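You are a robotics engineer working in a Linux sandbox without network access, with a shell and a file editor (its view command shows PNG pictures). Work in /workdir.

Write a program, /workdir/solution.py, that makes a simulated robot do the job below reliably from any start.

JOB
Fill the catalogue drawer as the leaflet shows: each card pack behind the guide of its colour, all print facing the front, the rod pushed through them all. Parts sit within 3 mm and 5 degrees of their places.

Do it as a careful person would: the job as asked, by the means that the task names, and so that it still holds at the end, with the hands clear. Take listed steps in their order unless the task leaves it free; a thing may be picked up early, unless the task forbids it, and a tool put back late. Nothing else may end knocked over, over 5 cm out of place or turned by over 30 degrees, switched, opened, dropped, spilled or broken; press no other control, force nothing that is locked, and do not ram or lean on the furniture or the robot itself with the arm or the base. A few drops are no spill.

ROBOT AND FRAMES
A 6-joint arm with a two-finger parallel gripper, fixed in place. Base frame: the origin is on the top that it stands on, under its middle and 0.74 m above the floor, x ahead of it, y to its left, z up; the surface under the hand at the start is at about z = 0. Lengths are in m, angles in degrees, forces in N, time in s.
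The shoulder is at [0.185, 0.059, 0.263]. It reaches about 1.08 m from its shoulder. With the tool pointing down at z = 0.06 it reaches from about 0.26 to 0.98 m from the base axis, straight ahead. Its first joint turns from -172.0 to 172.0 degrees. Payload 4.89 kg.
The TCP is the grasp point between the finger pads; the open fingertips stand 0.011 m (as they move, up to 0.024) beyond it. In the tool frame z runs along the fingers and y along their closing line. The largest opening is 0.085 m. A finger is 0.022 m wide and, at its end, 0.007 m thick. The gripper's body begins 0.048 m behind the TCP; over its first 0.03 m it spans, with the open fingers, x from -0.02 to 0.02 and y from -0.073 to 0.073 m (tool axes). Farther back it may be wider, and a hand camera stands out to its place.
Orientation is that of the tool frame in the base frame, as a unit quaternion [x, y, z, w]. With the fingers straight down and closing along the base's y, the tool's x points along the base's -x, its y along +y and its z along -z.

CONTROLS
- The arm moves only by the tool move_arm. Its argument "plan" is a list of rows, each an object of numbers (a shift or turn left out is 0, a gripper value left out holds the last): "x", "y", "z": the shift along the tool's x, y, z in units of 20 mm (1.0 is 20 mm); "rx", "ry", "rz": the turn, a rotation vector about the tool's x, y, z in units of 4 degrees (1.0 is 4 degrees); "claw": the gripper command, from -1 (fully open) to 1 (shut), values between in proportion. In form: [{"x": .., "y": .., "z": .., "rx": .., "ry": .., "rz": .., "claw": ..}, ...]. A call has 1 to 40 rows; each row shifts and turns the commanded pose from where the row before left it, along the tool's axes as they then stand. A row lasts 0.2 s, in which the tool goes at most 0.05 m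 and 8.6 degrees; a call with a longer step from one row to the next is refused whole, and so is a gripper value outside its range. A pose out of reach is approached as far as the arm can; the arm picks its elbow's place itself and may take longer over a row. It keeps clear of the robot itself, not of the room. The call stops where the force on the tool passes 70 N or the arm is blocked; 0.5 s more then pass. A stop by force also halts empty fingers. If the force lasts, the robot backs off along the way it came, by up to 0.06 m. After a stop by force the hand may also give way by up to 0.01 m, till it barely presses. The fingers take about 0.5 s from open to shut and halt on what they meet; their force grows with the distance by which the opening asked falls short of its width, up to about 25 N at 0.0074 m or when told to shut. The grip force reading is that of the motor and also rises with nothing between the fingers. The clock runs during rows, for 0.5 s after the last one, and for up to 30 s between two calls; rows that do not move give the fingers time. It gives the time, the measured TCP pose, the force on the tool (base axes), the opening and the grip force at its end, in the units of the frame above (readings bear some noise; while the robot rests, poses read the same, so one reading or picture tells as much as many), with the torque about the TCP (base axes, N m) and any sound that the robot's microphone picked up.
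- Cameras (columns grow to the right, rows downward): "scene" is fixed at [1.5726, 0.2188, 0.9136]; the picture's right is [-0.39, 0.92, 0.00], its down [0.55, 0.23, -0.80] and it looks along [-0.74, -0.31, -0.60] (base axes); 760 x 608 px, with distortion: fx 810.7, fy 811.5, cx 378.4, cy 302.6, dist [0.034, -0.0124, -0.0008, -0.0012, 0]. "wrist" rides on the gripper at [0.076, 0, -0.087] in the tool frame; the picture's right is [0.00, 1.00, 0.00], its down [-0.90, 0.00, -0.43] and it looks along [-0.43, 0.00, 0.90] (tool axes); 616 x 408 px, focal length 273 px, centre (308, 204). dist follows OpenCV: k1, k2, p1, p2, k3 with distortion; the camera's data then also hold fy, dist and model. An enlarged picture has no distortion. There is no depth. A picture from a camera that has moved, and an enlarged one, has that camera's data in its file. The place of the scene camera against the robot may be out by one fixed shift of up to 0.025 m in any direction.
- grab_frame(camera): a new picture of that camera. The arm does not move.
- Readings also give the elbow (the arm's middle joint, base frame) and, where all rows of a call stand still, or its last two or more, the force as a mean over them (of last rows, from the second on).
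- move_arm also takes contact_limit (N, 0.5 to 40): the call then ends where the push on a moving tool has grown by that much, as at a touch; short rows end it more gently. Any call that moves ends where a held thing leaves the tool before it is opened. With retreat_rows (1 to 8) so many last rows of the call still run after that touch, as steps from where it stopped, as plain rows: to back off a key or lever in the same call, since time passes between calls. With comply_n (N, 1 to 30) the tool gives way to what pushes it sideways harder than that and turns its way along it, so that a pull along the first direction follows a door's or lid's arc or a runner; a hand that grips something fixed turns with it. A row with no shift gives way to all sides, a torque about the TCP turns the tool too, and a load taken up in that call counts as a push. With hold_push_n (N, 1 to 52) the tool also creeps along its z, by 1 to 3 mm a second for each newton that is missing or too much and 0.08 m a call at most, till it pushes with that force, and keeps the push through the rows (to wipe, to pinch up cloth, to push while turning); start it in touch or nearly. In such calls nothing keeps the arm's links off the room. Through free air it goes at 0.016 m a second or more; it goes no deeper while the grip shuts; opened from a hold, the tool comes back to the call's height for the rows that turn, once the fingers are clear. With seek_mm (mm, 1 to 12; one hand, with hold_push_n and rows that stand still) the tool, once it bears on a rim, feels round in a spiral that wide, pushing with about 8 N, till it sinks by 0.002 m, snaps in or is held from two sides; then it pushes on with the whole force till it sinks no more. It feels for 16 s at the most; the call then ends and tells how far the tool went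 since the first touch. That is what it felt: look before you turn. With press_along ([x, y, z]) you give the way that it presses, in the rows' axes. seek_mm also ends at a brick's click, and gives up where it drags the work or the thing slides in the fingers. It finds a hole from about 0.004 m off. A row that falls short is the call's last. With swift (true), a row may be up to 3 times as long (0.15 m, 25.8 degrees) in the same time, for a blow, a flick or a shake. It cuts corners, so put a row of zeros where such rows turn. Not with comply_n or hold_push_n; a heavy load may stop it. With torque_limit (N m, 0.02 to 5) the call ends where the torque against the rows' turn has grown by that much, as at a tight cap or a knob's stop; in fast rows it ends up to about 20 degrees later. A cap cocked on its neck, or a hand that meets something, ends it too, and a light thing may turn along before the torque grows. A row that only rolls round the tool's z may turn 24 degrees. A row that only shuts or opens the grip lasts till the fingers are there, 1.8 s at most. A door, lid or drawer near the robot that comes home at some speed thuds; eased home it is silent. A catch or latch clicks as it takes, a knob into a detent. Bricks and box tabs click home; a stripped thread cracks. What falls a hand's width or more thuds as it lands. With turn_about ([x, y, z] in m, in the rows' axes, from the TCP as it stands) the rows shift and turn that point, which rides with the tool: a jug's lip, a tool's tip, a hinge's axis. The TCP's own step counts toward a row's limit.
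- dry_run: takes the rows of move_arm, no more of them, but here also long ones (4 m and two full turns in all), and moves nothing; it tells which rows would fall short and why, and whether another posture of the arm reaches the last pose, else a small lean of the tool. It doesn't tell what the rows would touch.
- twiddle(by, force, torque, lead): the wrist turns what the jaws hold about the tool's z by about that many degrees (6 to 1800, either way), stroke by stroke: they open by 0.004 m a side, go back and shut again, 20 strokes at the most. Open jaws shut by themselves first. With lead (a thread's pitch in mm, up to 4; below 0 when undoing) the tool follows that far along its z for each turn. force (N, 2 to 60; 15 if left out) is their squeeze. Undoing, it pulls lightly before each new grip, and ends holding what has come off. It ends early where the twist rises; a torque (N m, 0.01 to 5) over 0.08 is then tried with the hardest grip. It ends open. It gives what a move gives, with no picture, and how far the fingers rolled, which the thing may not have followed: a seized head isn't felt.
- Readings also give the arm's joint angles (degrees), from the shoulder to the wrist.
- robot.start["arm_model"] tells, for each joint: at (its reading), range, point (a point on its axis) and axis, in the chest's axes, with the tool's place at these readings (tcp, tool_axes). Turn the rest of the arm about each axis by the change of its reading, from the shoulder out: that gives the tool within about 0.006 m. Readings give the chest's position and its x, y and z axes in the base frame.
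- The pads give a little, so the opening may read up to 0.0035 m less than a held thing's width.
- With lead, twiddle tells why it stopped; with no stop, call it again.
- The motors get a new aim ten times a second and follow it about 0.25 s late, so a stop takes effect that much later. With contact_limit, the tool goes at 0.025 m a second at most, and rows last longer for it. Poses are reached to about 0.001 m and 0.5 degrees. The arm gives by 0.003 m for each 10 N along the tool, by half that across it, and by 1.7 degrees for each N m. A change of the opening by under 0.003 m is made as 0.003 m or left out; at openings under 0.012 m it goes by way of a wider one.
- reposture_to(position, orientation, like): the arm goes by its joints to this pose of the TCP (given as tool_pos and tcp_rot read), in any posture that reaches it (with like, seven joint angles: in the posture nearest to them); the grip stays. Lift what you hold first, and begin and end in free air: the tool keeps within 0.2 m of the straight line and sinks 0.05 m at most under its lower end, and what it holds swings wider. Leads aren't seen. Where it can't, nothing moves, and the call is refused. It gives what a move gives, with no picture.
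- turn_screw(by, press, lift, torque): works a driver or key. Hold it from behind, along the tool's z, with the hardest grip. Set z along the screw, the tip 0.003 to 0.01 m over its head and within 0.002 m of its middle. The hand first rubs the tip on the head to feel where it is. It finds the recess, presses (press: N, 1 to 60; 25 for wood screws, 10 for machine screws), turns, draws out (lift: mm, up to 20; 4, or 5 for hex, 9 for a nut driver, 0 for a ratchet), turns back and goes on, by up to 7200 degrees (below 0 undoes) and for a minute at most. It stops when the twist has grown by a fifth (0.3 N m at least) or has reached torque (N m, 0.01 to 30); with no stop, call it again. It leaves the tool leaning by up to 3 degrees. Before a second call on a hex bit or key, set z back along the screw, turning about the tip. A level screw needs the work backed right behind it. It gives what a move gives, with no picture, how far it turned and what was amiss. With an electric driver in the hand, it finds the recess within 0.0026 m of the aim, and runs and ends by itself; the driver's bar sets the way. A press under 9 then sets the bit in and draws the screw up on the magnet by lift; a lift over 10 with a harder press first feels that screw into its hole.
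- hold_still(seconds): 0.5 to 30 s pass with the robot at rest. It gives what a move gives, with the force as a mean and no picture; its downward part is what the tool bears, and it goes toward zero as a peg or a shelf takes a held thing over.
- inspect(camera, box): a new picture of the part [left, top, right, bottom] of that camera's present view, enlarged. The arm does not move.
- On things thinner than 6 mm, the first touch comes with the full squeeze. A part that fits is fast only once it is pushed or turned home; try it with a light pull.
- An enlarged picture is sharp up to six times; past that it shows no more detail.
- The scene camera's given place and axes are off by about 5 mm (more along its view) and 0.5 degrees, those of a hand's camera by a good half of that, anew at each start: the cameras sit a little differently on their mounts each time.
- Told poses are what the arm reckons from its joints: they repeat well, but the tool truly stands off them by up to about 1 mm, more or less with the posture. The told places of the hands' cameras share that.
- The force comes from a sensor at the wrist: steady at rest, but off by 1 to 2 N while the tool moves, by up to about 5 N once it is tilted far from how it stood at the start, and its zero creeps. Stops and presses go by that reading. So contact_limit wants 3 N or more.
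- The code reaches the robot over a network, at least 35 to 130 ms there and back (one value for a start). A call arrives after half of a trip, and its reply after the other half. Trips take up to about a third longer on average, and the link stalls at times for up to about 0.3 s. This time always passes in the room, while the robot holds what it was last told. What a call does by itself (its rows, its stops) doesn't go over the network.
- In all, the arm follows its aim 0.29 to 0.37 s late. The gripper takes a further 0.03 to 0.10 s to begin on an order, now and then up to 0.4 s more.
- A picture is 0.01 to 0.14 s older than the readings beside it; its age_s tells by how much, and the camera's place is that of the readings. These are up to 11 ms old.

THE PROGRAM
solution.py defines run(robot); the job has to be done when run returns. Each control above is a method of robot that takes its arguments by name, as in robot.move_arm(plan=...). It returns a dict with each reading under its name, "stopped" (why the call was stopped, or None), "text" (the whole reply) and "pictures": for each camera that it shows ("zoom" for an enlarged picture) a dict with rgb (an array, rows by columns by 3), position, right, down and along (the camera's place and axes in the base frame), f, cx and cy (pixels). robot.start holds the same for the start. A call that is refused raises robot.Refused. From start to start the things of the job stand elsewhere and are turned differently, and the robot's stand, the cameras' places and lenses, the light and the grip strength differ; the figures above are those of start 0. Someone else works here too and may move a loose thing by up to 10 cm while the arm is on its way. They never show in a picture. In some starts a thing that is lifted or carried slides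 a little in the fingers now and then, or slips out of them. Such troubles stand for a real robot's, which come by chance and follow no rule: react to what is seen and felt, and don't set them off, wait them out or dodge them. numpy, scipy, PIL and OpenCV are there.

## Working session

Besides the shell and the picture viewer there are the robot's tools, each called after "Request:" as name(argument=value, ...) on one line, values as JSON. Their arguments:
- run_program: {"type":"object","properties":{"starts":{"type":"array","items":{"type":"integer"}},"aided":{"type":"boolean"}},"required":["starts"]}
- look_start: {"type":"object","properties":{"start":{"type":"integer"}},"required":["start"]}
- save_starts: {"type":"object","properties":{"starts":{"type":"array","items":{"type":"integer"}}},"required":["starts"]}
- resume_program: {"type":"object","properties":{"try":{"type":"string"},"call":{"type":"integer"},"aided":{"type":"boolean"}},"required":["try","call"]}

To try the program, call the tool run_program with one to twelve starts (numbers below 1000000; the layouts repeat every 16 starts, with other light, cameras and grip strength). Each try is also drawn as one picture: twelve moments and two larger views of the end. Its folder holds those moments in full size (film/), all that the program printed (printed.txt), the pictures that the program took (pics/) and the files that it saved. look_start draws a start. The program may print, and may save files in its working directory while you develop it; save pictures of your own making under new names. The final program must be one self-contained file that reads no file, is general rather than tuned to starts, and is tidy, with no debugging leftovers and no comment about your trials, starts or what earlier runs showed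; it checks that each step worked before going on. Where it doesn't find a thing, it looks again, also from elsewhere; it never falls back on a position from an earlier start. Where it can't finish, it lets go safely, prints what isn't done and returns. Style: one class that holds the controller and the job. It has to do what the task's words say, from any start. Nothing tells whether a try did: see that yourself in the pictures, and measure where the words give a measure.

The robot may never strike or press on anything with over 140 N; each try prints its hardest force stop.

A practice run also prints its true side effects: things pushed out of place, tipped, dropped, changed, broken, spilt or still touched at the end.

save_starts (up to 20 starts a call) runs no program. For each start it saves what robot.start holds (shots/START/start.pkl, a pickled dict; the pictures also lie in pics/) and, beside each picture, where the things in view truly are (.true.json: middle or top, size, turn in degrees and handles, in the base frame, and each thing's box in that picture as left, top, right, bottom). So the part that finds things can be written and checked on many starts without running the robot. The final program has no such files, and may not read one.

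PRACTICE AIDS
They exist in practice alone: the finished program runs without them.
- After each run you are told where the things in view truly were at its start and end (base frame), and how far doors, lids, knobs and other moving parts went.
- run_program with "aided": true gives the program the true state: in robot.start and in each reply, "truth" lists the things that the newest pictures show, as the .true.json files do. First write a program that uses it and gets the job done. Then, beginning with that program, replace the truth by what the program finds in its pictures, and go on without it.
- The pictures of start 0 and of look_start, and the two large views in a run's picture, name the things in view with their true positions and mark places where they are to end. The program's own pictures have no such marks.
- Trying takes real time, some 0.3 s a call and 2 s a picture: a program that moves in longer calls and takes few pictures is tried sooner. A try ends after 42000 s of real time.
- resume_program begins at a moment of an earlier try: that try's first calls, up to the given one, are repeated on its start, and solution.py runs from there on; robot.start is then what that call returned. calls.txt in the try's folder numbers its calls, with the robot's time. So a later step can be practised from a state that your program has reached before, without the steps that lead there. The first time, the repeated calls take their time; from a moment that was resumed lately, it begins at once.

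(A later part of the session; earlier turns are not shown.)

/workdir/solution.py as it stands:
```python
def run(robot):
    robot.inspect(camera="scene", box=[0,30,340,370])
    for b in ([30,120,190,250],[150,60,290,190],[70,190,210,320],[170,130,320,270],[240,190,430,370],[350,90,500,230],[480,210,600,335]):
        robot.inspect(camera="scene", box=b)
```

```bash
cd /workdir && ls -R runs/002_start9 | head -60; cat runs/002_start9/pics/001*.json | head -c 1500; python3 -c "
from PIL import Image;import glob
for f in sorted(glob.glob('runs/002_start9/pics/*.png')): print(f,Image.open(f).size)"
```

```text
runs/002_start9:
calls.txt
film
film.png
pics
printed.txt
solution.py

runs/002_start9/film:
00_0s.png
01_0s.png
02_0s.png
03_0s.png
04_0s.png
05_0s.png
06_0s.png
07_0s.png
08_0s.png
09_0s.png
10_0s.png
11_0s.png

runs/002_start9/pics:
000_scene.json
000_scene.png
000_wrist.json
000_wrist.png
001_zoom.json
001_zoom.png
002_zoom.json
002_zoom.png
003_zoom.json
003_zoom.png
004_zoom.json
004_zoom.png
005_zoom.json
005_zoom.png
006_zoom.json
006_zoom.png
007_zoom.json
007_zoom.png
008_zoom.json
008_zoom.png
{"position": [1.2032, 0.1044, 0.7587], "right": [-0.5209, 0.8536, 0.0], "down": [0.5665, 0.3457, -0.7481], "along": [-0.6386, -0.3896, -0.6636], "f": 1366.2, "cx": 689.3, "cy": 485.8, "age_s": 0.038}runs/002_start9/pics/000_scene.png (760, 608)
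runs/002_start9/pics/000_wrist.png (616, 408)
runs/002_start9/pics/001_zoom.png (760, 607)
runs/002_start9/pics/002_zoom.png (760, 607)
runs/002_start9/pics/003_zoom.png (760, 607)
runs/002_start9/pics/004_zoom.png (760, 607)
runs/002_start9/pics/005_zoom.png (760, 607)
runs/002_start9/pics/006_zoom.png (760, 607)
runs/002_start9/pics/007_zoom.png (760, 607)
runs/002_start9/pics/008_zoom.png (760, 607)
```

```bash
cd /workdir && cat > dev/mont.py <<'EOF'
import sys
from PIL import Image
def mont(files,out,cols=2,scale=1.0):
    ims=[Image.open(f).convert('RGB') for f in files]
    if scale!=1: ims=[i.resize((int(i.width*scale),int(i.height*scale)),Image.LANCZOS) for i in ims]
    w=max(i.width for i in ims);h=max(i.height for i in ims)
    rows=(len(ims)+cols-1)//cols
    W=Image.new('RGB',(w*cols,h*rows))
    for k,i in enumerate(ims): W.paste(i,((k%cols)*w,(k//cols)*h))
    W.save(out)
if __name__=='__main__':
    mont(sys.argv[4:],sys.argv[1],int(sys.argv[2]),float(sys.argv[3]))
EOF
python3 dev/mont.py pics/a.png 2 1 runs/002_start9/pics/00{2,3,4,5}_zoom.png; python3 dev/mont.py pics/b.png 2 1 runs/002_start9/pics/00{1,6,7,8}_zoom.png
```

```text
(no output)
```

View /workdir/pics/a.png

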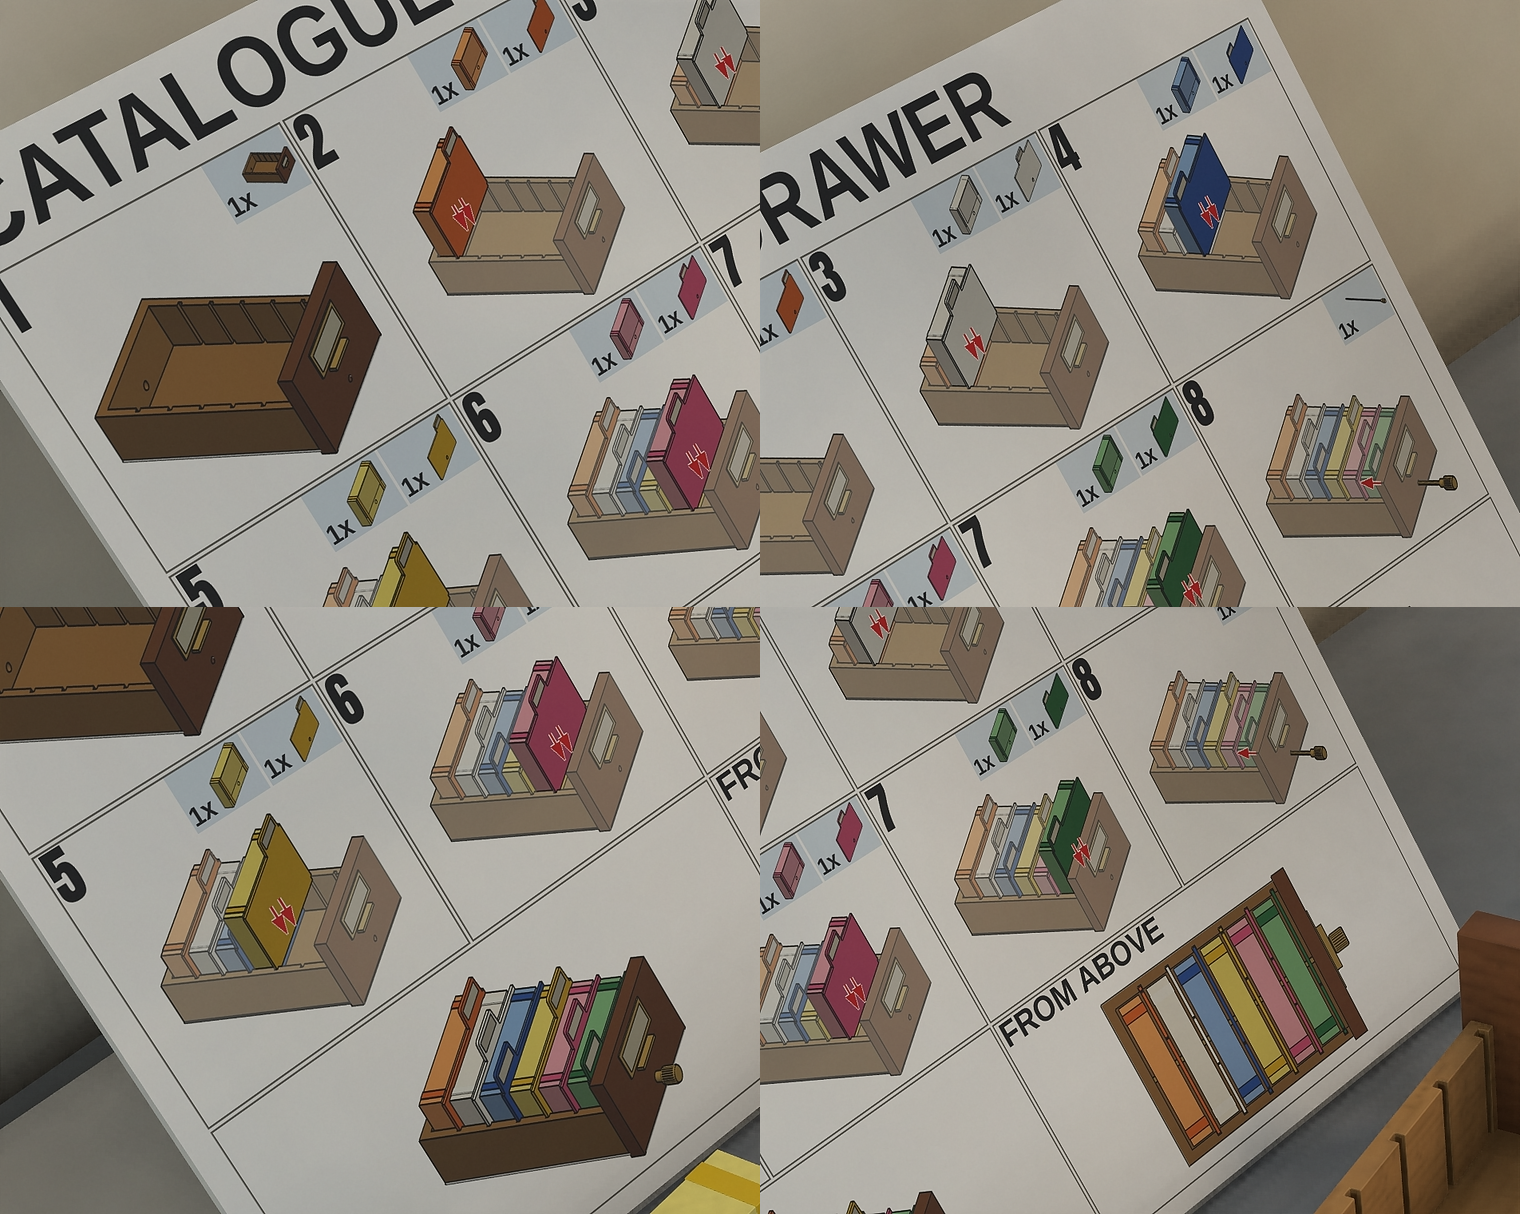

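View /workdir/pics/b.png

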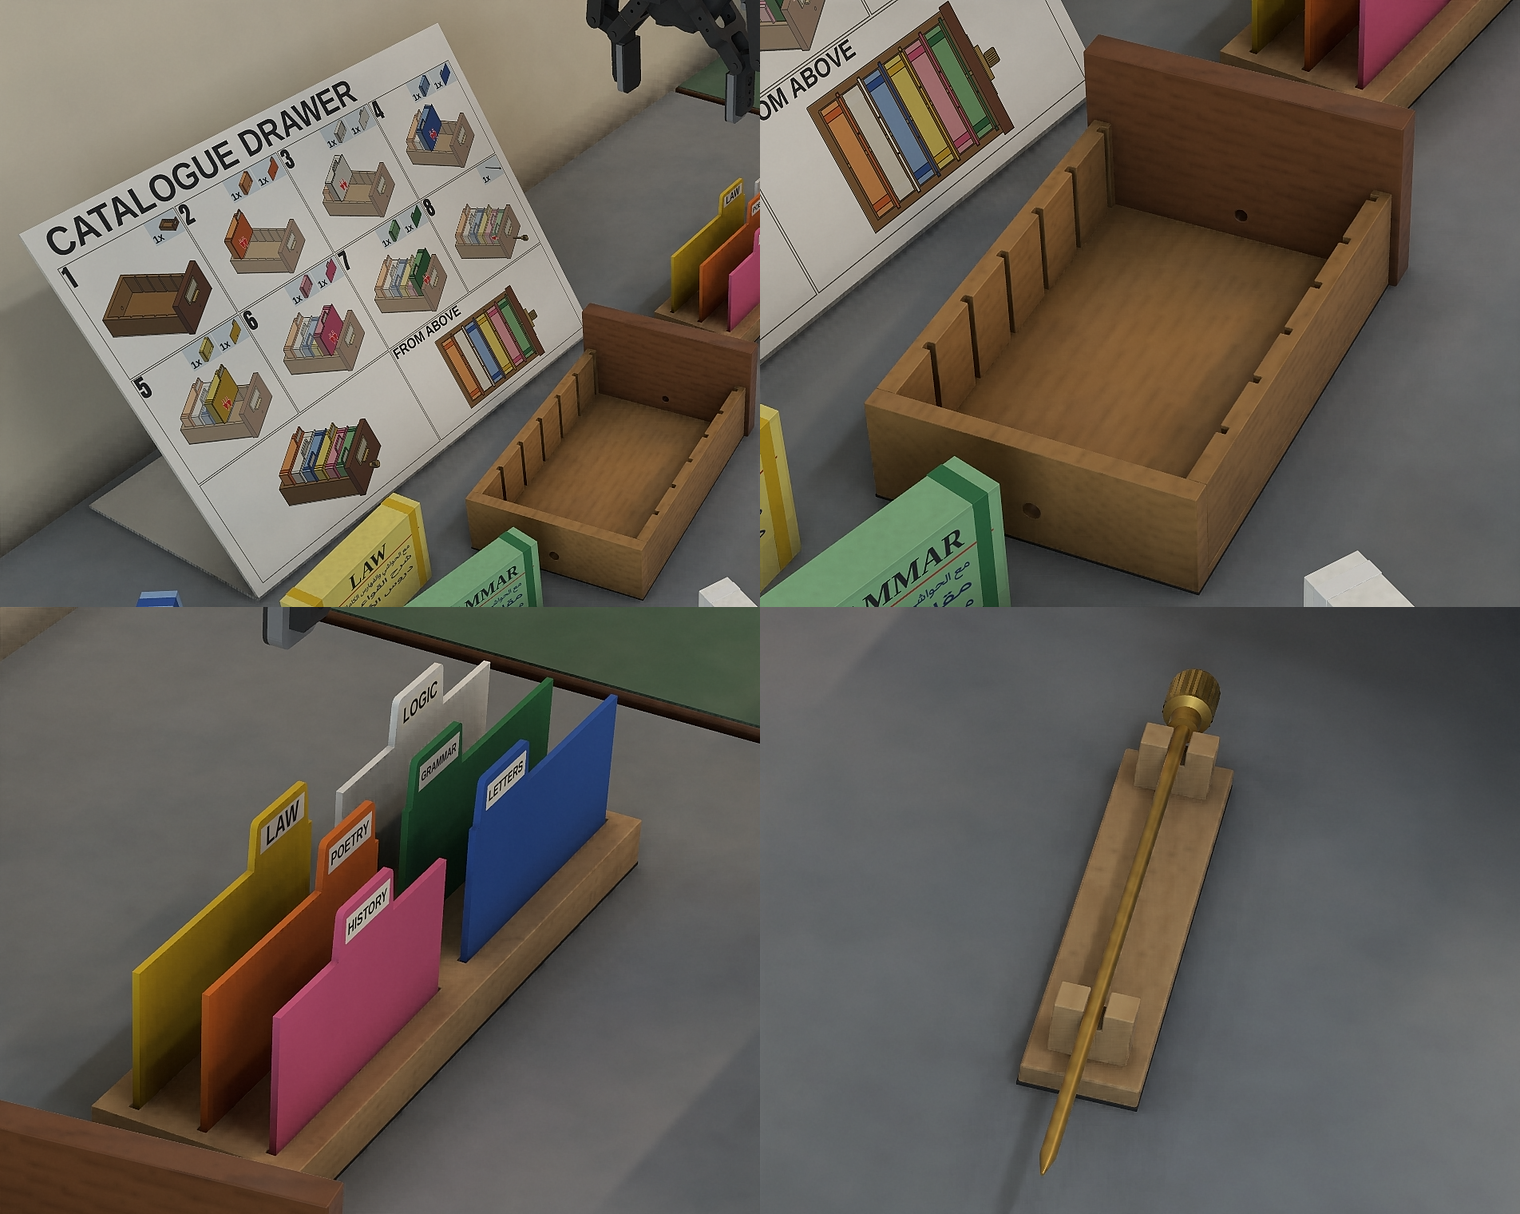

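```bash
cd /workdir && cat > dev/base0.py <<'EOF'
import numpy as np, time, pickle
from scipy.spatial.transform import Rotation as Rot
def down(yaw):
    """tool pointing down, tool x along base direction yaw (deg)"""
    c,s=np.cos(np.radians(yaw)),np.sin(np.radians(yaw))
    return np.array([[c,s,0],[s,-c,0],[0,0,-1.]])
class B:
    def __init__(s,robot):
        s.r=robot; s.take(robot.start); s.claw=-1
    def take(s,d):
        s.d=d; s.p=np.array(d['tool_pos']); s.R=Rot.from_quat(d['tcp_rot']).as_matrix()
        if 'truth' in d:
            if not hasattr(s,'T'): s.T={}
            tr=d['truth']
            tr=tr['things'] if isinstance(tr,dict) and 'things' in tr else tr
            for t in tr: s.T[t['name']]=t
    def rows(s,p,R,step=0.045,astep=8,p0=None,R0=None):
        p0=s.p if p0 is None else p0; R0=s.R if R0 is None else R0
        rv=Rot.from_matrix(R0.T@R).as_rotvec()
        n=int(max(1,np.ceil(np.linalg.norm(p-p0)/step),np.ceil(np.degrees(np.linalg.norm(rv))/astep)))
        out=[]
        for i in range(n):
            Ri=R0@Rot.from_rotvec(rv*i/n).as_matrix()
            d=Ri.T@(p-p0)/n/0.02; a=np.degrees(rv)/n/4
            out.append(dict(x=float(d[0]),y=float(d[1]),z=float(d[2]),rx=float(a[0]),ry=float(a[1]),rz=float(a[2])))
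        return out
    def go(s,p,R=None,step=0.045,**kw):
        p=np.array(p,float); R=s.R if R is None else R
        rows=s.rows(p,R,step)
        for i in range(0,len(rows),40):
            s.take(s.r.move_arm(plan=rows[i:i+40],**kw))
            if s.d['stopped']: break
        print('go',p.round(4),'err mm',((s.p-p)*1000).round(2),'deg',np.degrees(Rot.from_matrix(R.T@s.R).as_rotvec()).round(2),s.d['stopped'],'F',s.d['wrist_force'],'t',s.d['clock'],'J',s.d['joint angles'])
    def grip(s,w):
        c=float(np.clip(1-2*w/0.085,-1,1))
        s.take(s.r.move_arm(plan=[dict(claw=c)]))
        print('grip',w,s.d['gripper_width'],s.d['grip_force'],s.d['wrist_force'],s.d['clock'],s.p)
EOF
cat dev/base0.py > solution.py; cat >> solution.py <<'EOF'
def run(robot):
    b=B(robot)
    print(robot.start['truth'])
    D=b.T['catalogue drawer']; c=np.array(D['centre']); yaw=D['yaw']
    u=np.array([np.cos(np.radians(yaw)),np.sin(np.radians(yaw)),0])
    t=time.time()
    b.go([c[0],c[1],0.25],down(yaw))
    print(time.time()-t, b.d['text'], b.d.keys(), list(b.d.get('pictures',{}).keys()))
    b.go([c[0],c[1],0.25],down(yaw))
    b.go([c[0],c[1],0.25],down(yaw))
    for i in range(3):
        b.take(robot.move_arm(plan=[dict(x=0.0)])); print(b.p,b.d['tcp_rot'])
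    b.go([c[0],c[1],0.13]-0.04*u,down(yaw))
    for i in range(3):
        b.take(robot.hold_still(seconds=0.5)); print(b.p,b.d['tcp_rot'],b.d['wrist_force'])
    d=robot.grab_frame(camera='wrist'); print(d['text'],d.keys())
    d=robot.inspect(camera='wrist',box=[208,0,408,140]); print(d['text'],d.keys())
    for w in (0.06,0.04,0.03,0.02,0.012,0.008,0.0):
        b.grip(w)
    robot.grab_frame(camera='wrist')
    robot.grab_frame(camera='scene')
    robot.inspect(camera='scene',box=[240,60,440,260])
    b.grip(0.03)
    robot.inspect(camera='scene',box=[240,60,440,260])
    for dx in (0.0002,0.0002,0.0005,-0.0005,0.001):
        b.take(robot.move_arm(plan=[dict(x=dx/0.02)])); print(dx,b.p,b.d['tcp_rot'])
    print(robot.dry_run(plan=[dict(x=10.0)]))
    print(robot.dry_run(plan=[dict(rz=-45.0)]))
    print(robot.dry_run(plan=[dict(rz=44.0),dict(rz=44.0)]))
EOF
```

```text
(no output)
```

Request:
run_program(starts=[9], aided=true)

```text
start 9: the program ran to its end; ended at 25 s after 32 calls; force stops 0; side effects: none; picture: runs/003_start9/film.png
truly, at the start (base frame, m): catalogue drawer middle [0.504, -0.377, 0.044], turned -171.0 degrees; green card pack middle [0.721, -0.361, 0.038], turned 172.0 degrees; green guide board middle [0.071, -0.43, 0.053], turned -179.0 degrees; pink card pack middle [0.795, -0.24, 0.038], turned 80.0 degrees; pink guide board middle [0.23, -0.397, 0.053], turned -179.0 degrees; yellow card pack middle [0.736, -0.444, 0.038], turned -176.0 degrees; yellow guide board middle [0.232, -0.457, 0.053], turned -179.0 degrees; blue card pack middle [0.886, -0.491, 0.038], turned -145.0 degrees; blue guide board middle [0.071, -0.4, 0.053], turned -179.0 degrees; white card pack middle [0.656, -0.156, 0.038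], turned 66.0 degrees; white guide board middle [0.072, -0.46, 0.053], turned -179.0 degrees; orange card pack middle [0.902, -0.301, 0.038], turned -175.0 degrees; orange guide board middle [0.231, -0.427, 0.053], turned -179.0 degrees; brass drawer rod middle [0.318, -0.146, 0.022], turned -168.0 degrees; leaflet middle [0.55, -0.618, 0.133], turned 179.0 degrees; rod cradle middle [0.299, -0.15, 0.013], turned -168.0 degrees
truly, at the end (base frame, m): catalogue drawer middle [0.504, -0.377, 0.044], turned -171.0 degrees; green card pack middle [0.721, -0.361, 0.038], turned 172.0 degrees; green guide board middle [0.071, -0.43, 0.053], turned -179.0 degrees; pink card pack middle [0.795, -0.24, 0.038], turned 80.0 degrees; pink guide board middle [0.23, -0.397, 0.053], turned -179.0 degrees; yellow card pack middle [0.736, -0.444, 0.038], turned -176.0 degrees; yellow guide board middle [0.232, -0.457, 0.053], turned -179.0 degrees; blue card pack middle [0.886, -0.491, 0.038], turned -145.0 degrees; blue guide board middle [0.071, -0.4, 0.053], turned -179.0 degrees; white card pack middle [0.656, -0.156, 0.038], turned 66.0 degrees; white guide board middle [0.072, -0.46, 0.053], turned -179.0 degrees; orange card pack middle [0.902, -0.301, 0.038], turned -175.0 degrees; orange guide board middle [0.231, -0.427, 0.053], turned -179.0 degrees; brass drawer rod middle [0.318, -0.146, 0.022], turned -168.0 degrees; leaflet middle [0.55, -0.618, 0.133], turned 179.0 degrees; rod cradle middle [0.299, -0.15, 0.013], turned -168.0 degrees
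t the shoulder); short by 0.001 m and 117.0 degrees; another posture of the arm reaches the last pose)', 'truth': [{'name': 'catalogue drawer', 'centre': [0.504, -0.377, 0.044], 'size': [0.236, 0.154, 0.088], 'yaw': -171.0, 'tilt': 0, 'foot_top_z': [0.0, 0.088]}, {'name': 'green card pack', 'centre': [0.721, -0.361, 0.038], 'size': [0.125, 0.024, 0.075], 'yaw': 172.0, 'tilt': 0, 'foot_top_z': [0.0, 0.075]}, {'name': 'green guide board', 'centre': [0.071, -0.43, 0.053], 'size': [0.134, 0.003, 0.096], 'yaw': -179.0, 'tilt': 0, 'foot_top_z': [0.005, 0.101]}, {'name': 'pink card pack', 'centre': [0.795, -0.24, 0.038], 'size': [0.125, 0.024, 0.075], 'yaw': 80.0, 'tilt': 0, 'foot_top_z': [0.0, 0.075]}, {'name': 'pink guide board', 'centre': [0.23, -0.397, 0.053], 'size': [0.134, 0.003, 0.096], 'yaw': -179.0, 'tilt': 0, 'foot_top_z': [0.005, 0.101]}, {'name': 'yellow card pack', 'centre': [0.736, -0.444, 0.038], 'size': [0.125, 0.024, 0.075], 'yaw': -176.0, 'tilt': 0, 'foot_top_z': [0.0, 0.075]}, {'name': 'yellow guide board', 'centre': [0.232, -0.457, 0.053], 'size': [0.134, 0.003, 0.096], 'yaw': -179.0, 'tilt': 0, 'foot_top_z': [0.005, 0.101]}, {'name': 'blue card pack', 'centre': [0.886, -0.491, 0.038], 'size': [0.125, 0.024, 0.075], 'yaw': -145.0, 'tilt': 0, 'foot_top_z': [0.0, 0.075]}, {'name': 'blue guide board', 'centre': [0.071, -0.4, 0.053], 'size': [0.134, 0.003, 0.096], 'yaw': -179.0, 'tilt': 0, 'foot_top_z': [0.005, 0.101]}, {'name': 'white card pack', 'centre': [0.656, -0.156, 0.038], 'size': [0.125, 0.024, 0.075], 'yaw': 66.0, 'tilt': 0, 'foot_top_z': [0.0, 0.075]}, {'name': 'white guide board', 'centre': [0.072, -0.46, 0.053], 'size': [0.134, 0.003, 0.096], 'yaw': -179.0, 'tilt': 0, 'foot_top_z': [0.005, 0.101]}, {'name': 'orange card pack', 'centre': [0.902, -0.301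, 0.038], 'size': [0.125, 0.024, 0.075], 'yaw': -175.0, 'tilt': 0, 'foot_top_z': [0.0, 0.075]}, {'name': 'orange guide board', 'centre': [0.231, -0.427, 0.053], 'size': [0.134, 0.003, 0.096], 'yaw': -179.0, 'tilt': 0, 'foot_top_z': [0.005, 0.101]}, {'name': 'brass drawer rod', 'centre': [0.318, -0.146, 0.022], 'size': [0.252, 0.016, 0.016], 'yaw': -168.0, 'tilt': 15, 'foot_top_z': [0.013, 0.032]}, {'name': 'leaflet', 'centre': [0.55, -0.618, 0.133], 'size': [0.42, 0.193, 0.265], 'yaw': 179.0, 'tilt': 0, 'foot_top_z': [0.0, 0.265]}, {'name': 'rod cradle', 'centre': [0.299, -0.15, 0.013], 'size': [0.17, 0.036, 0.026], 'yaw': -168.0, 'tilt': 0, 'foot_top_z': [0.0, 0.026]}], 'pictures': {}}
```

```bash
cd /workdir && cut -c1-420 runs/003_start9/printed.txt; ls runs/003_start9/pics; head -5 runs/003_start9/calls.txt | cut -c1-300
```

```text
[{'name': 'catalogue drawer', 'centre': [0.504, -0.377, 0.044], 'size': [0.236, 0.154, 0.088], 'yaw': -171.0, 'tilt': 0, 'foot_top_z': [0.0, 0.088]}, {'name': 'green card pack', 'centre': [0.721, -0.361, 0.038], 'size': [0.125, 0.024, 0.075], 'yaw': 172.0, 'tilt': 0, 'foot_top_z': [0.0, 0.075]}, {'name': 'green guide board', 'centre': [0.071, -0.43, 0.053], 'size': [0.134, 0.003, 0.096], 'yaw': -179.0, 'tilt': 0, 'fo
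go [ 0.504 -0.377  0.25 ] err mm [-0.1  0.4 -0.8] deg [-0.13  0.22 -0.06] None F [-0.1, 0.3, 0.5] t 1.4 J [-53.6, 16.2, 0.0, 101.0, 117.1, 90.2, -62.7]
0.6347582340240479 clock: 1.4
tool_pos: [0.5039, -0.3766, 0.2492]
tcp_rot: [-0.079, 0.997, 0.001, -0.002]
wrist_force: [-0.1, 0.3, 0.5]
moment: [-0.05, -0.03, 0.0]
gripper_width: 0.0851
grip_force: 0.0
joint angles: [-53.6, 16.2, 0.0, 101.0, 117.1, 90.2, -62.7]
elbow: [0.1362, -0.0911, 0.6709]
joints allow a turn about the tool's z of: [230.0, -110.0]
chest position: [0.0002, -0.0001, 0.263]
chest axes: [[1.0, 0.0001, 0.0], [-0.0001, 1.0, 0.0], [0.0, 0.0, 1.0]] dict_keys(['stopped', 'text', 'clock', 'tool_pos', 'tcp_rot', 'wrist_force', 'moment', 'gripper_width', 'grip_force', 'joint angles', 'elbow', "joints allow a turn about the tool's z of", 'chest position', 'chest axes', 'truth', 'pictures']) []
go [ 0.504 -0.377  0.25 ] err mm [-0.2  0.5  0.5] deg [ 0.    0.   -0.18] None F [-0.4, 0.3, 0.2] t 2.3 J [-53.6, 16.1, 0.0, 101.1, 117.2, 90.0, -62.8]
go [ 0.504 -0.377  0.25 ] err mm [ 0.4 -0.4  0.4] deg [0.   0.   0.28] None F [0.1, 0.4, -0.2] t 3.2 J [-53.6, 16.2, 0.0, 100.9, 117.2, 90.0, -62.3]
[ 0.5044 -0.3774  0.2504] [-0.076, 0.997, 0.0, 0.0]
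[ 0.5045 -0.3774  0.2504] [-0.076, 0.997, 0.0, 0.0]
[ 0.5044 -0.3774  0.2504] [-0.076, 0.997, 0.0, 0.0]
go [ 0.5435 -0.3707  0.13  ] err mm [ 0.39  0.04 -0.4 ] deg [ 0.22  0.13 -0.06] None F [0.0, 0.0, 0.5] t 7.4 J [-50.1, 28.8, 0.0, 103.6, 132.6, 90.2, -59.2]
[ 0.5439 -0.3708  0.1297] [-0.079, 0.997, -0.003, 0.0] [0.1, 0.0, 0.6]
[ 0.5439 -0.3708  0.1297] [-0.079, 0.997, -0.003, 0.0] [0.2, -0.1, 0.7]
[ 0.5439 -0.3708  0.1297] [-0.079, 0.997, -0.003, 0.0] [0.1, 0.0, 0.3]
taken dict_keys(['stopped', 'text', 'taken', 'truth', 'pictures'])
2.91 times; it has an f, cx and cy of its own dict_keys(['stopped', 'text', '2.91 times; it has an f, cx and cy of its own', 'truth', 'pictures'])
grip 0.06 0.0599 0.1 [0.1, 0.0, 0.3] 11.8 [ 0.5439 -0.3708  0.1296]
grip 0.04 0.04 0.1 [0.1, -0.1, 0.2] 12.9 [ 0.5439 -0.3708  0.1296]
grip 0.03 0.03 0.1 [0.2, 0.0, 0.4] 14.1 [ 0.5439 -0.3707  0.1295]
grip 0.02 0.02 0.0 [0.1, 0.0, 0.9] 15.4 [ 0.5439 -0.3707  0.1294]
grip 0.012 0.0118 0.1 [0.0, 0.0, 0.2] 16.5 [ 0.5439 -0.3707  0.1294]
grip 0.008 0.0085 0.1 [0.0, 0.2, 0.6] 17.7 [ 0.5439 -0.3707  0.1293]
grip 0.0 0.0 27.8 [0.1, -0.1, 0.3] 18.8 [ 0.5439 -0.3707  0.1299]
grip 0.03 0.03 0.1 [-0.1, 0.3, 0.3] 20.3 [ 0.5439 -0.3707  0.1298]
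0.0002 [ 0.5439 -0.3707  0.1298] [-0.08, 0.997, -0.003, 0.0]
0.0002 [ 0.5428 -0.3713  0.1299] [-0.08, 0.997, -0.003, 0.0]
0.0005 [ 0.5428 -0.3713  0.1298] [-0.08, 0.997, -0.003, 0.0]
-0.0005 [ 0.5428 -0.3713  0.1299] [-0.08, 0.997, -0.003, 0.0]
0.001 [ 0.5422 -0.3717  0.1298] [-0.08, 0.997, -0.003, 0.0]
{'stopped': None, 'text': 'every row is in reach', 'every row is in reach': '', 'truth': [{'name': 'catalogue drawer', 'centre': [0.504, -0.377, 0.044], 'size': [0.236, 0.154, 0.088], 'yaw': -171.0, 'tilt': 0, 'foot_top_z': [0.0, 0.088]}, {'name': 'green card pack', 'centre': [0.721, -0.361, 0.038], 'size': [0.125, 0.024, 0.075], 'yaw': 172.0, 'tilt': 0, 'foot_top_z': [0.0, 0.075]}, {'name': 'green guide board', 'cen
{'stopped': None, 'text': 'would fall short: row 1 (row 1: joint 6 at its end (1 is at the shoulder); short by 0.002 m and 64.0 degrees; another posture of the arm reaches the last pose)', 'would fall short': 'row 1 (row 1: joint 6 at its end (1 is at the shoulder); short by 0.002 m and 64.0 degrees; another posture of the arm reaches the last pose)', 'truth': [{'name': 'catalogue drawer', 'centre': [0.504, -0.377, 0
{'stopped': None, 'text': 'would fall short: row 2 (row 2: joint 6 at its end (1 is at the shoulder); short by 0.001 m and 117.0 degrees; another posture of the arm reaches the last pose)', 'would fall short': 'row 2 (row 2: joint 6 at its end (1 is at the shoulder); short by 0.001 m and 117.0 degrees; another posture of the arm reaches the last pose)', 'truth': [{'name': 'catalogue drawer', 'centre': [0.504, -0.377,
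000_scene.json
000_scene.png
000_wrist.json
000_wrist.png
013_wrist.json
013_wrist.png
014_zoom.json
014_zoom.png
023_wrist.json
023_wrist.png
024_scene.json
024_scene.png
025_zoom.json
025_zoom.png
027_zoom.json
027_zoom.png
1 1.4 s move_arm
2 2.3 s move_arm
3 3.2 s move_arm
4 4.2 s move_arm
5 5.1 s move_arm
```

```bash
cd /workdir && python3 dev/mont.py pics/a.png 3 0.8 runs/003_start9/pics/{013_wrist,014_zoom,023_wrist,025_zoom,027_zoom,024_scene}.png; cat runs/003_start9/pics/{013_wrist,014_zoom}.json
```

```text
{"position": [0.467, -0.3828, 0.2162], "right": [-0.16, 0.9871, -0.0036], "down": [0.8913, 0.146, 0.4293], "along": [0.4244, 0.0655, -0.9032], "f": 272.9, "cx": 308.0, "cy": 204.0, "age_s": 0.022}{"position": [0.467, -0.3828, 0.2162], "right": [-0.16, 0.9871, -0.0036], "down": [0.8913, 0.146, 0.4293], "along": [0.4244, 0.0655, -0.9032], "f": 795.3, "cx": 308.0, "cy": 594.5, "age_s": 0.039}
```

View /workdir/pics/a.png

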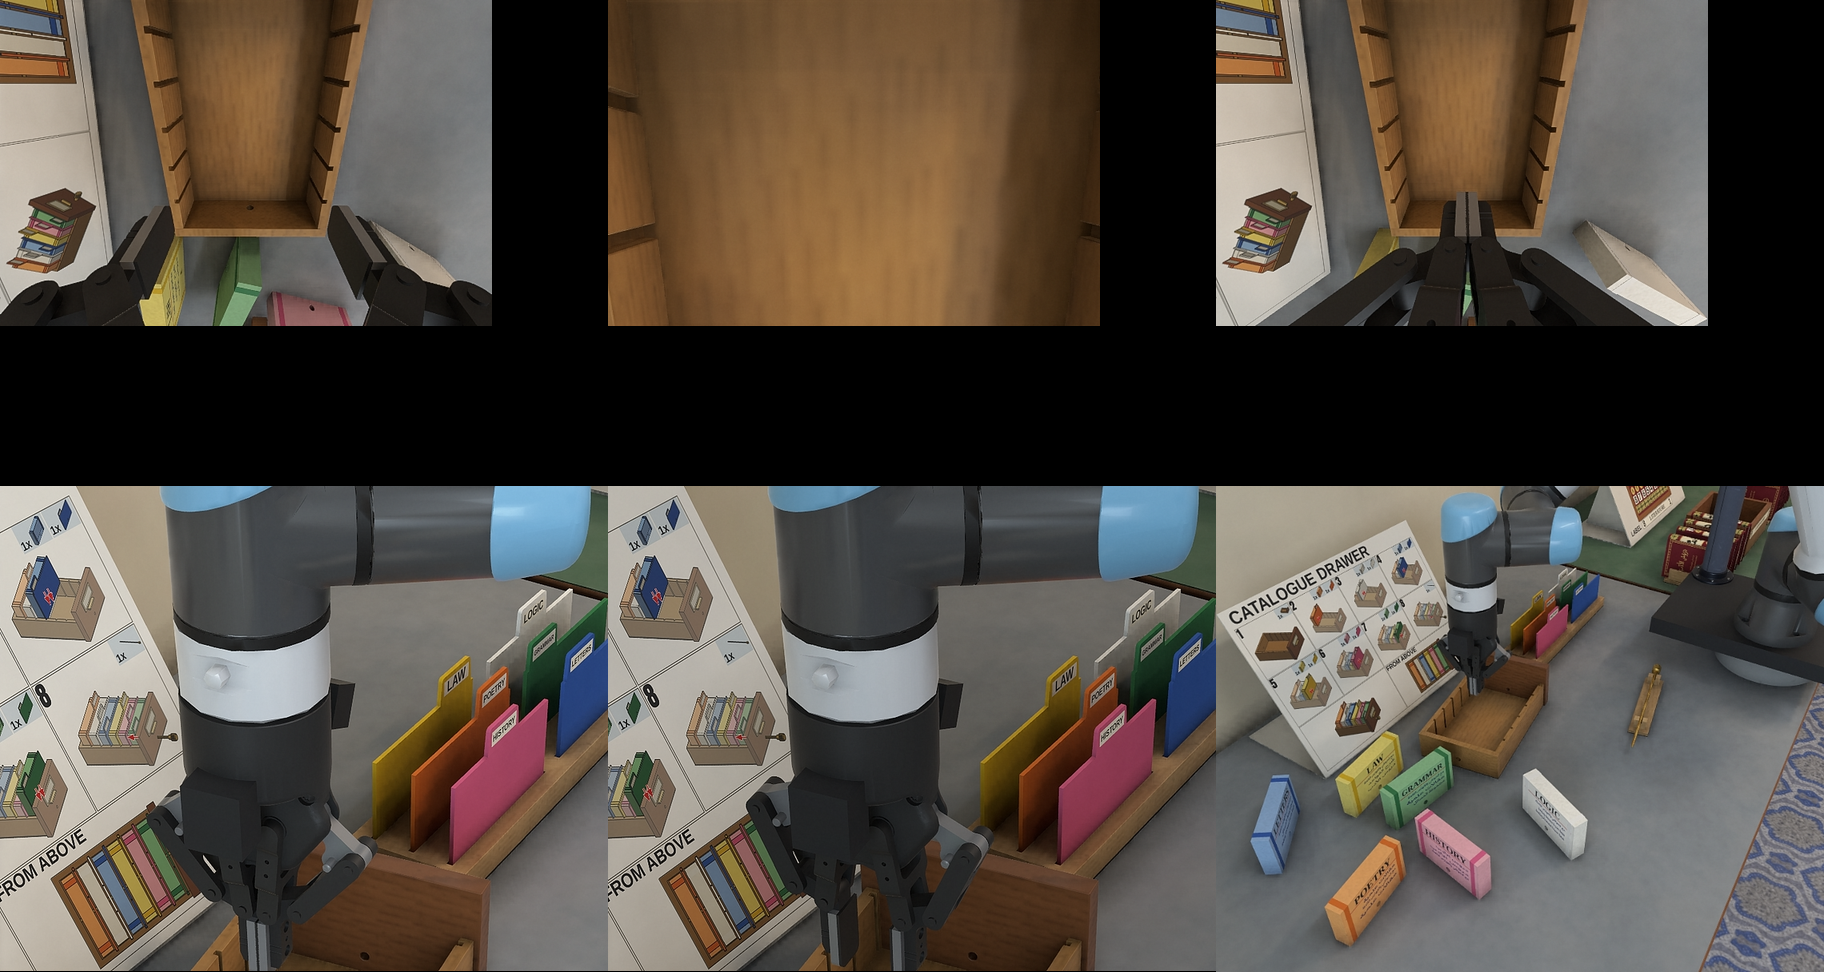

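```bash
cd /workdir && cat > dev/base0.py <<'EOF'
import numpy as np, time, pickle
from scipy.spatial.transform import Rotation as Rot
np.set_printoptions(suppress=True,linewidth=200)
LOG=open('log.txt','w')
def P(*a): print(*a,file=LOG,flush=True)
def down(yaw):
    """tool pointing down, tool x along base direction yaw (deg)"""
    c,s=np.cos(np.radians(yaw)),np.sin(np.radians(yaw))
    return np.array([[c,s,0],[s,-c,0],[0,0,-1.]])
def unit(yaw): return np.array([np.cos(np.radians(yaw)),np.sin(np.radians(yaw)),0])
Z=np.array([0,0,1.])
class B:
    def __init__(s,robot):
        s.r=robot; s.T={}; s.take(robot.start); s.cp=s.p.copy(); s.cR=s.R.copy()
    def take(s,d):
        if 'tool_pos' in d:
            s.d=d; s.p=np.array(d['tool_pos']); s.R=Rot.from_quat(d['tcp_rot']).as_matrix()
        for t in d.get('truth',[]): s.T[t['name']]=t
    def rows(s,p,R,step=0.045,astep=8):
        p0=s.cp; R0=s.cR
        rv=Rot.from_matrix(R0.T@R).as_rotvec()
        n=int(max(1,np.ceil(np.linalg.norm(p-p0)/step),np.ceil(np.degrees(np.linalg.norm(rv))/astep)))
        out=[]
        for i in range(n):
            Ri=R0@Rot.from_rotvec(rv*i/n).as_matrix()
            d=Ri.T@(p-p0)/n/0.02; a=np.degrees(rv)/n/4
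            out.append(dict(x=float(d[0]),y=float(d[1]),z=float(d[2]),rx=float(a[0]),ry=float(a[1]),rz=float(a[2])))
        s.cp=p.copy(); s.cR=R.copy()
        return out
    def go(s,p,R=None,step=0.045,tail=0,**kw):
        p=np.array(p,float); R=s.cR if R is None else R
        rows=s.rows(p,R,step)+[dict(x=0.0)]*tail
        for i in range(0,len(rows),40):
            s.take(s.r.move_arm(plan=rows[i:i+40],**kw))
            if s.d['stopped']: break
        P('go',p.round(4),'err',((s.p-p)*1000).round(2),'deg',np.degrees(Rot.from_matrix(R.T@s.R).as_rotvec()).round(2),s.d['stopped'],'F',s.d['wrist_force'],'M',s.d['moment'],'t',s.d['clock'],'J',s.d['joint angles'])
        if s.d['stopped']: s.cp=s.p.copy()
    def grip(s,w):
        c=float(np.clip(1-2*w/0.085,-1,1))
        s.take(s.r.move_arm(plan=[dict(claw=c)]))
        P('grip',w,s.d['gripper_width'],s.d['grip_force'],s.d['wrist_force'],s.d['clock'],s.p,s.d['stopped'])
    def pic(s,cam='wrist'):
        d=s.r.grab_frame(camera=cam); s.take(d); return d['pictures'][cam]
    def zoom(s,pt,k=4,cam='wrist'):
        if cam=='wrist':
            pos=s.p+s.R@[0.076,0,-0.087]; A=np.array([[0,1,0],[-0.9032,0,-0.4293],[-0.4293,0,0.9032]])@s.R.T; f=272.9;cx,cy=308,204;W,H=616,408
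        else:
            c=s.scene if hasattr(s,'scene') else s.r.start['pictures']['scene']; pos=c['position'];A=np.array([c['right'],c['down'],c['along']]);f=c['f'];cx,cy=c['cx'],c['cy'];W,H=760,608
        q=A@(np.array(pt)-pos); u=cx+f*q[0]/q[2]; v=cy+f*q[1]/q[2]
        w=W/k/2;h=H/k/2;u=np.clip(u,w,W-w);v=np.clip(v,h,H-h)
        d=s.r.inspect(camera=cam,box=[float(u-w),float(v-h),float(u+w),float(v+h)]); s.take(d); return d['pictures']['zoom']
EOF
cat dev/base0.py > solution.py; cat >> solution.py <<'EOF'
def run(robot):
    b=B(robot)
    D=b.T['catalogue drawer']; c=np.array(D['centre'])*[1,1,0]; yaw=D['yaw']
    u=unit(yaw); v=unit(yaw+90)
    p0=c+0.2*Z
    b.go(p0,down(yaw-90))
    b.go(p0,tail=5)
    for ax in np.eye(3):
        P('axis',ax)
        for k in list(range(0,11))+list(range(9,-1,-1)):
            b.go(p0+ax*k*0.0003)
    P('yaw')
    for k in list(range(0,8))+list(range(6,-1,-1)):
        b.go(p0,down(yaw-90+0.15*k))
    P('approach from above')
    rng=np.random.default_rng(0)
    for k in range(10):
        q=p0+rng.normal(size=3)*0.002
        b.go(q+0.03*Z); b.go(q,step=0.005); b.go(q-0.01*Z,step=0.005);b.go(q-0.02*Z,step=0.005)
EOF
```

```text
(no output)
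```

Request:
run_program(starts=[9], aided=true)

```text
start 9: the program ran to its end; ended at 134 s after 120 calls; force stops 0; side effects: none; picture: runs/004_start9/film.png
truly, at the start (base frame, m): catalogue drawer middle [0.504, -0.377, 0.044], turned -171.0 degrees; green card pack middle [0.721, -0.361, 0.038], turned 172.0 degrees; green guide board middle [0.071, -0.43, 0.053], turned -179.0 degrees; pink card pack middle [0.795, -0.24, 0.038], turned 80.0 degrees; pink guide board middle [0.23, -0.397, 0.053], turned -179.0 degrees; yellow card pack middle [0.736, -0.444, 0.038], turned -176.0 degrees; yellow guide board middle [0.232, -0.457, 0.053], turned -179.0 degrees; blue card pack middle [0.886, -0.491, 0.038], turned -145.0 degrees; blue guide board middle [0.071, -0.4, 0.053], turned -179.0 degrees; white card pack middle [0.656, -0.156, 0.038], turned 66.0 degrees; white guide board middle [0.072, -0.46, 0.053], turned -179.0 degrees; orange card pack middle [0.902, -0.301, 0.038], turned -175.0 degrees; orange guide board middle [0.231, -0.427, 0.053], turned -179.0 degrees; brass drawer rod middle [0.318, -0.146, 0.022], turned -168.0 degrees; leaflet middle [0.55, -0.618, 0.133], turned 179.0 degrees; rod cradle middle [0.299, -0.15, 0.013], turned -168.0 degrees
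truly, at the end (base frame, m): catalogue drawer middle [0.504, -0.377, 0.044], turned -171.0 degrees; green card pack middle [0.721, -0.361, 0.038], turned 172.0 degrees; green guide board middle [0.071, -0.43, 0.053], turned -179.0 degrees; pink card pack middle [0.795, -0.24, 0.038], turned 80.0 degrees; pink guide board middle [0.23, -0.397, 0.053], turned -179.0 degrees; yellow card pack middle [0.736, -0.444, 0.038], turned -176.0 degrees; yellow guide board middle [0.232, -0.457, 0.053], turned -179.0 degrees; blue card pack middle [0.886, -0.491, 0.038], turned -145.0 degrees; blue guide board middle [0.071, -0.4, 0.053], turned -179.0 degrees; white card pack middle [0.656, -0.156, 0.038], turned 66.0 degrees; white guide board middle [0.072, -0.46, 0.053], turned -179.0 degrees; orange card pack middle [0.902, -0.301, 0.038], turned -175.0 degrees; orange guide board middle [0.231, -0.427, 0.053], turned -179.0 degrees; brass drawer rod middle [0.318, -0.146, 0.022], turned -168.0 degrees; leaflet middle [0.55, -0.618, 0.133], turned 179.0 degrees; rod cradle middle [0.299, -0.15, 0.013], turned -168.0 degrees
```

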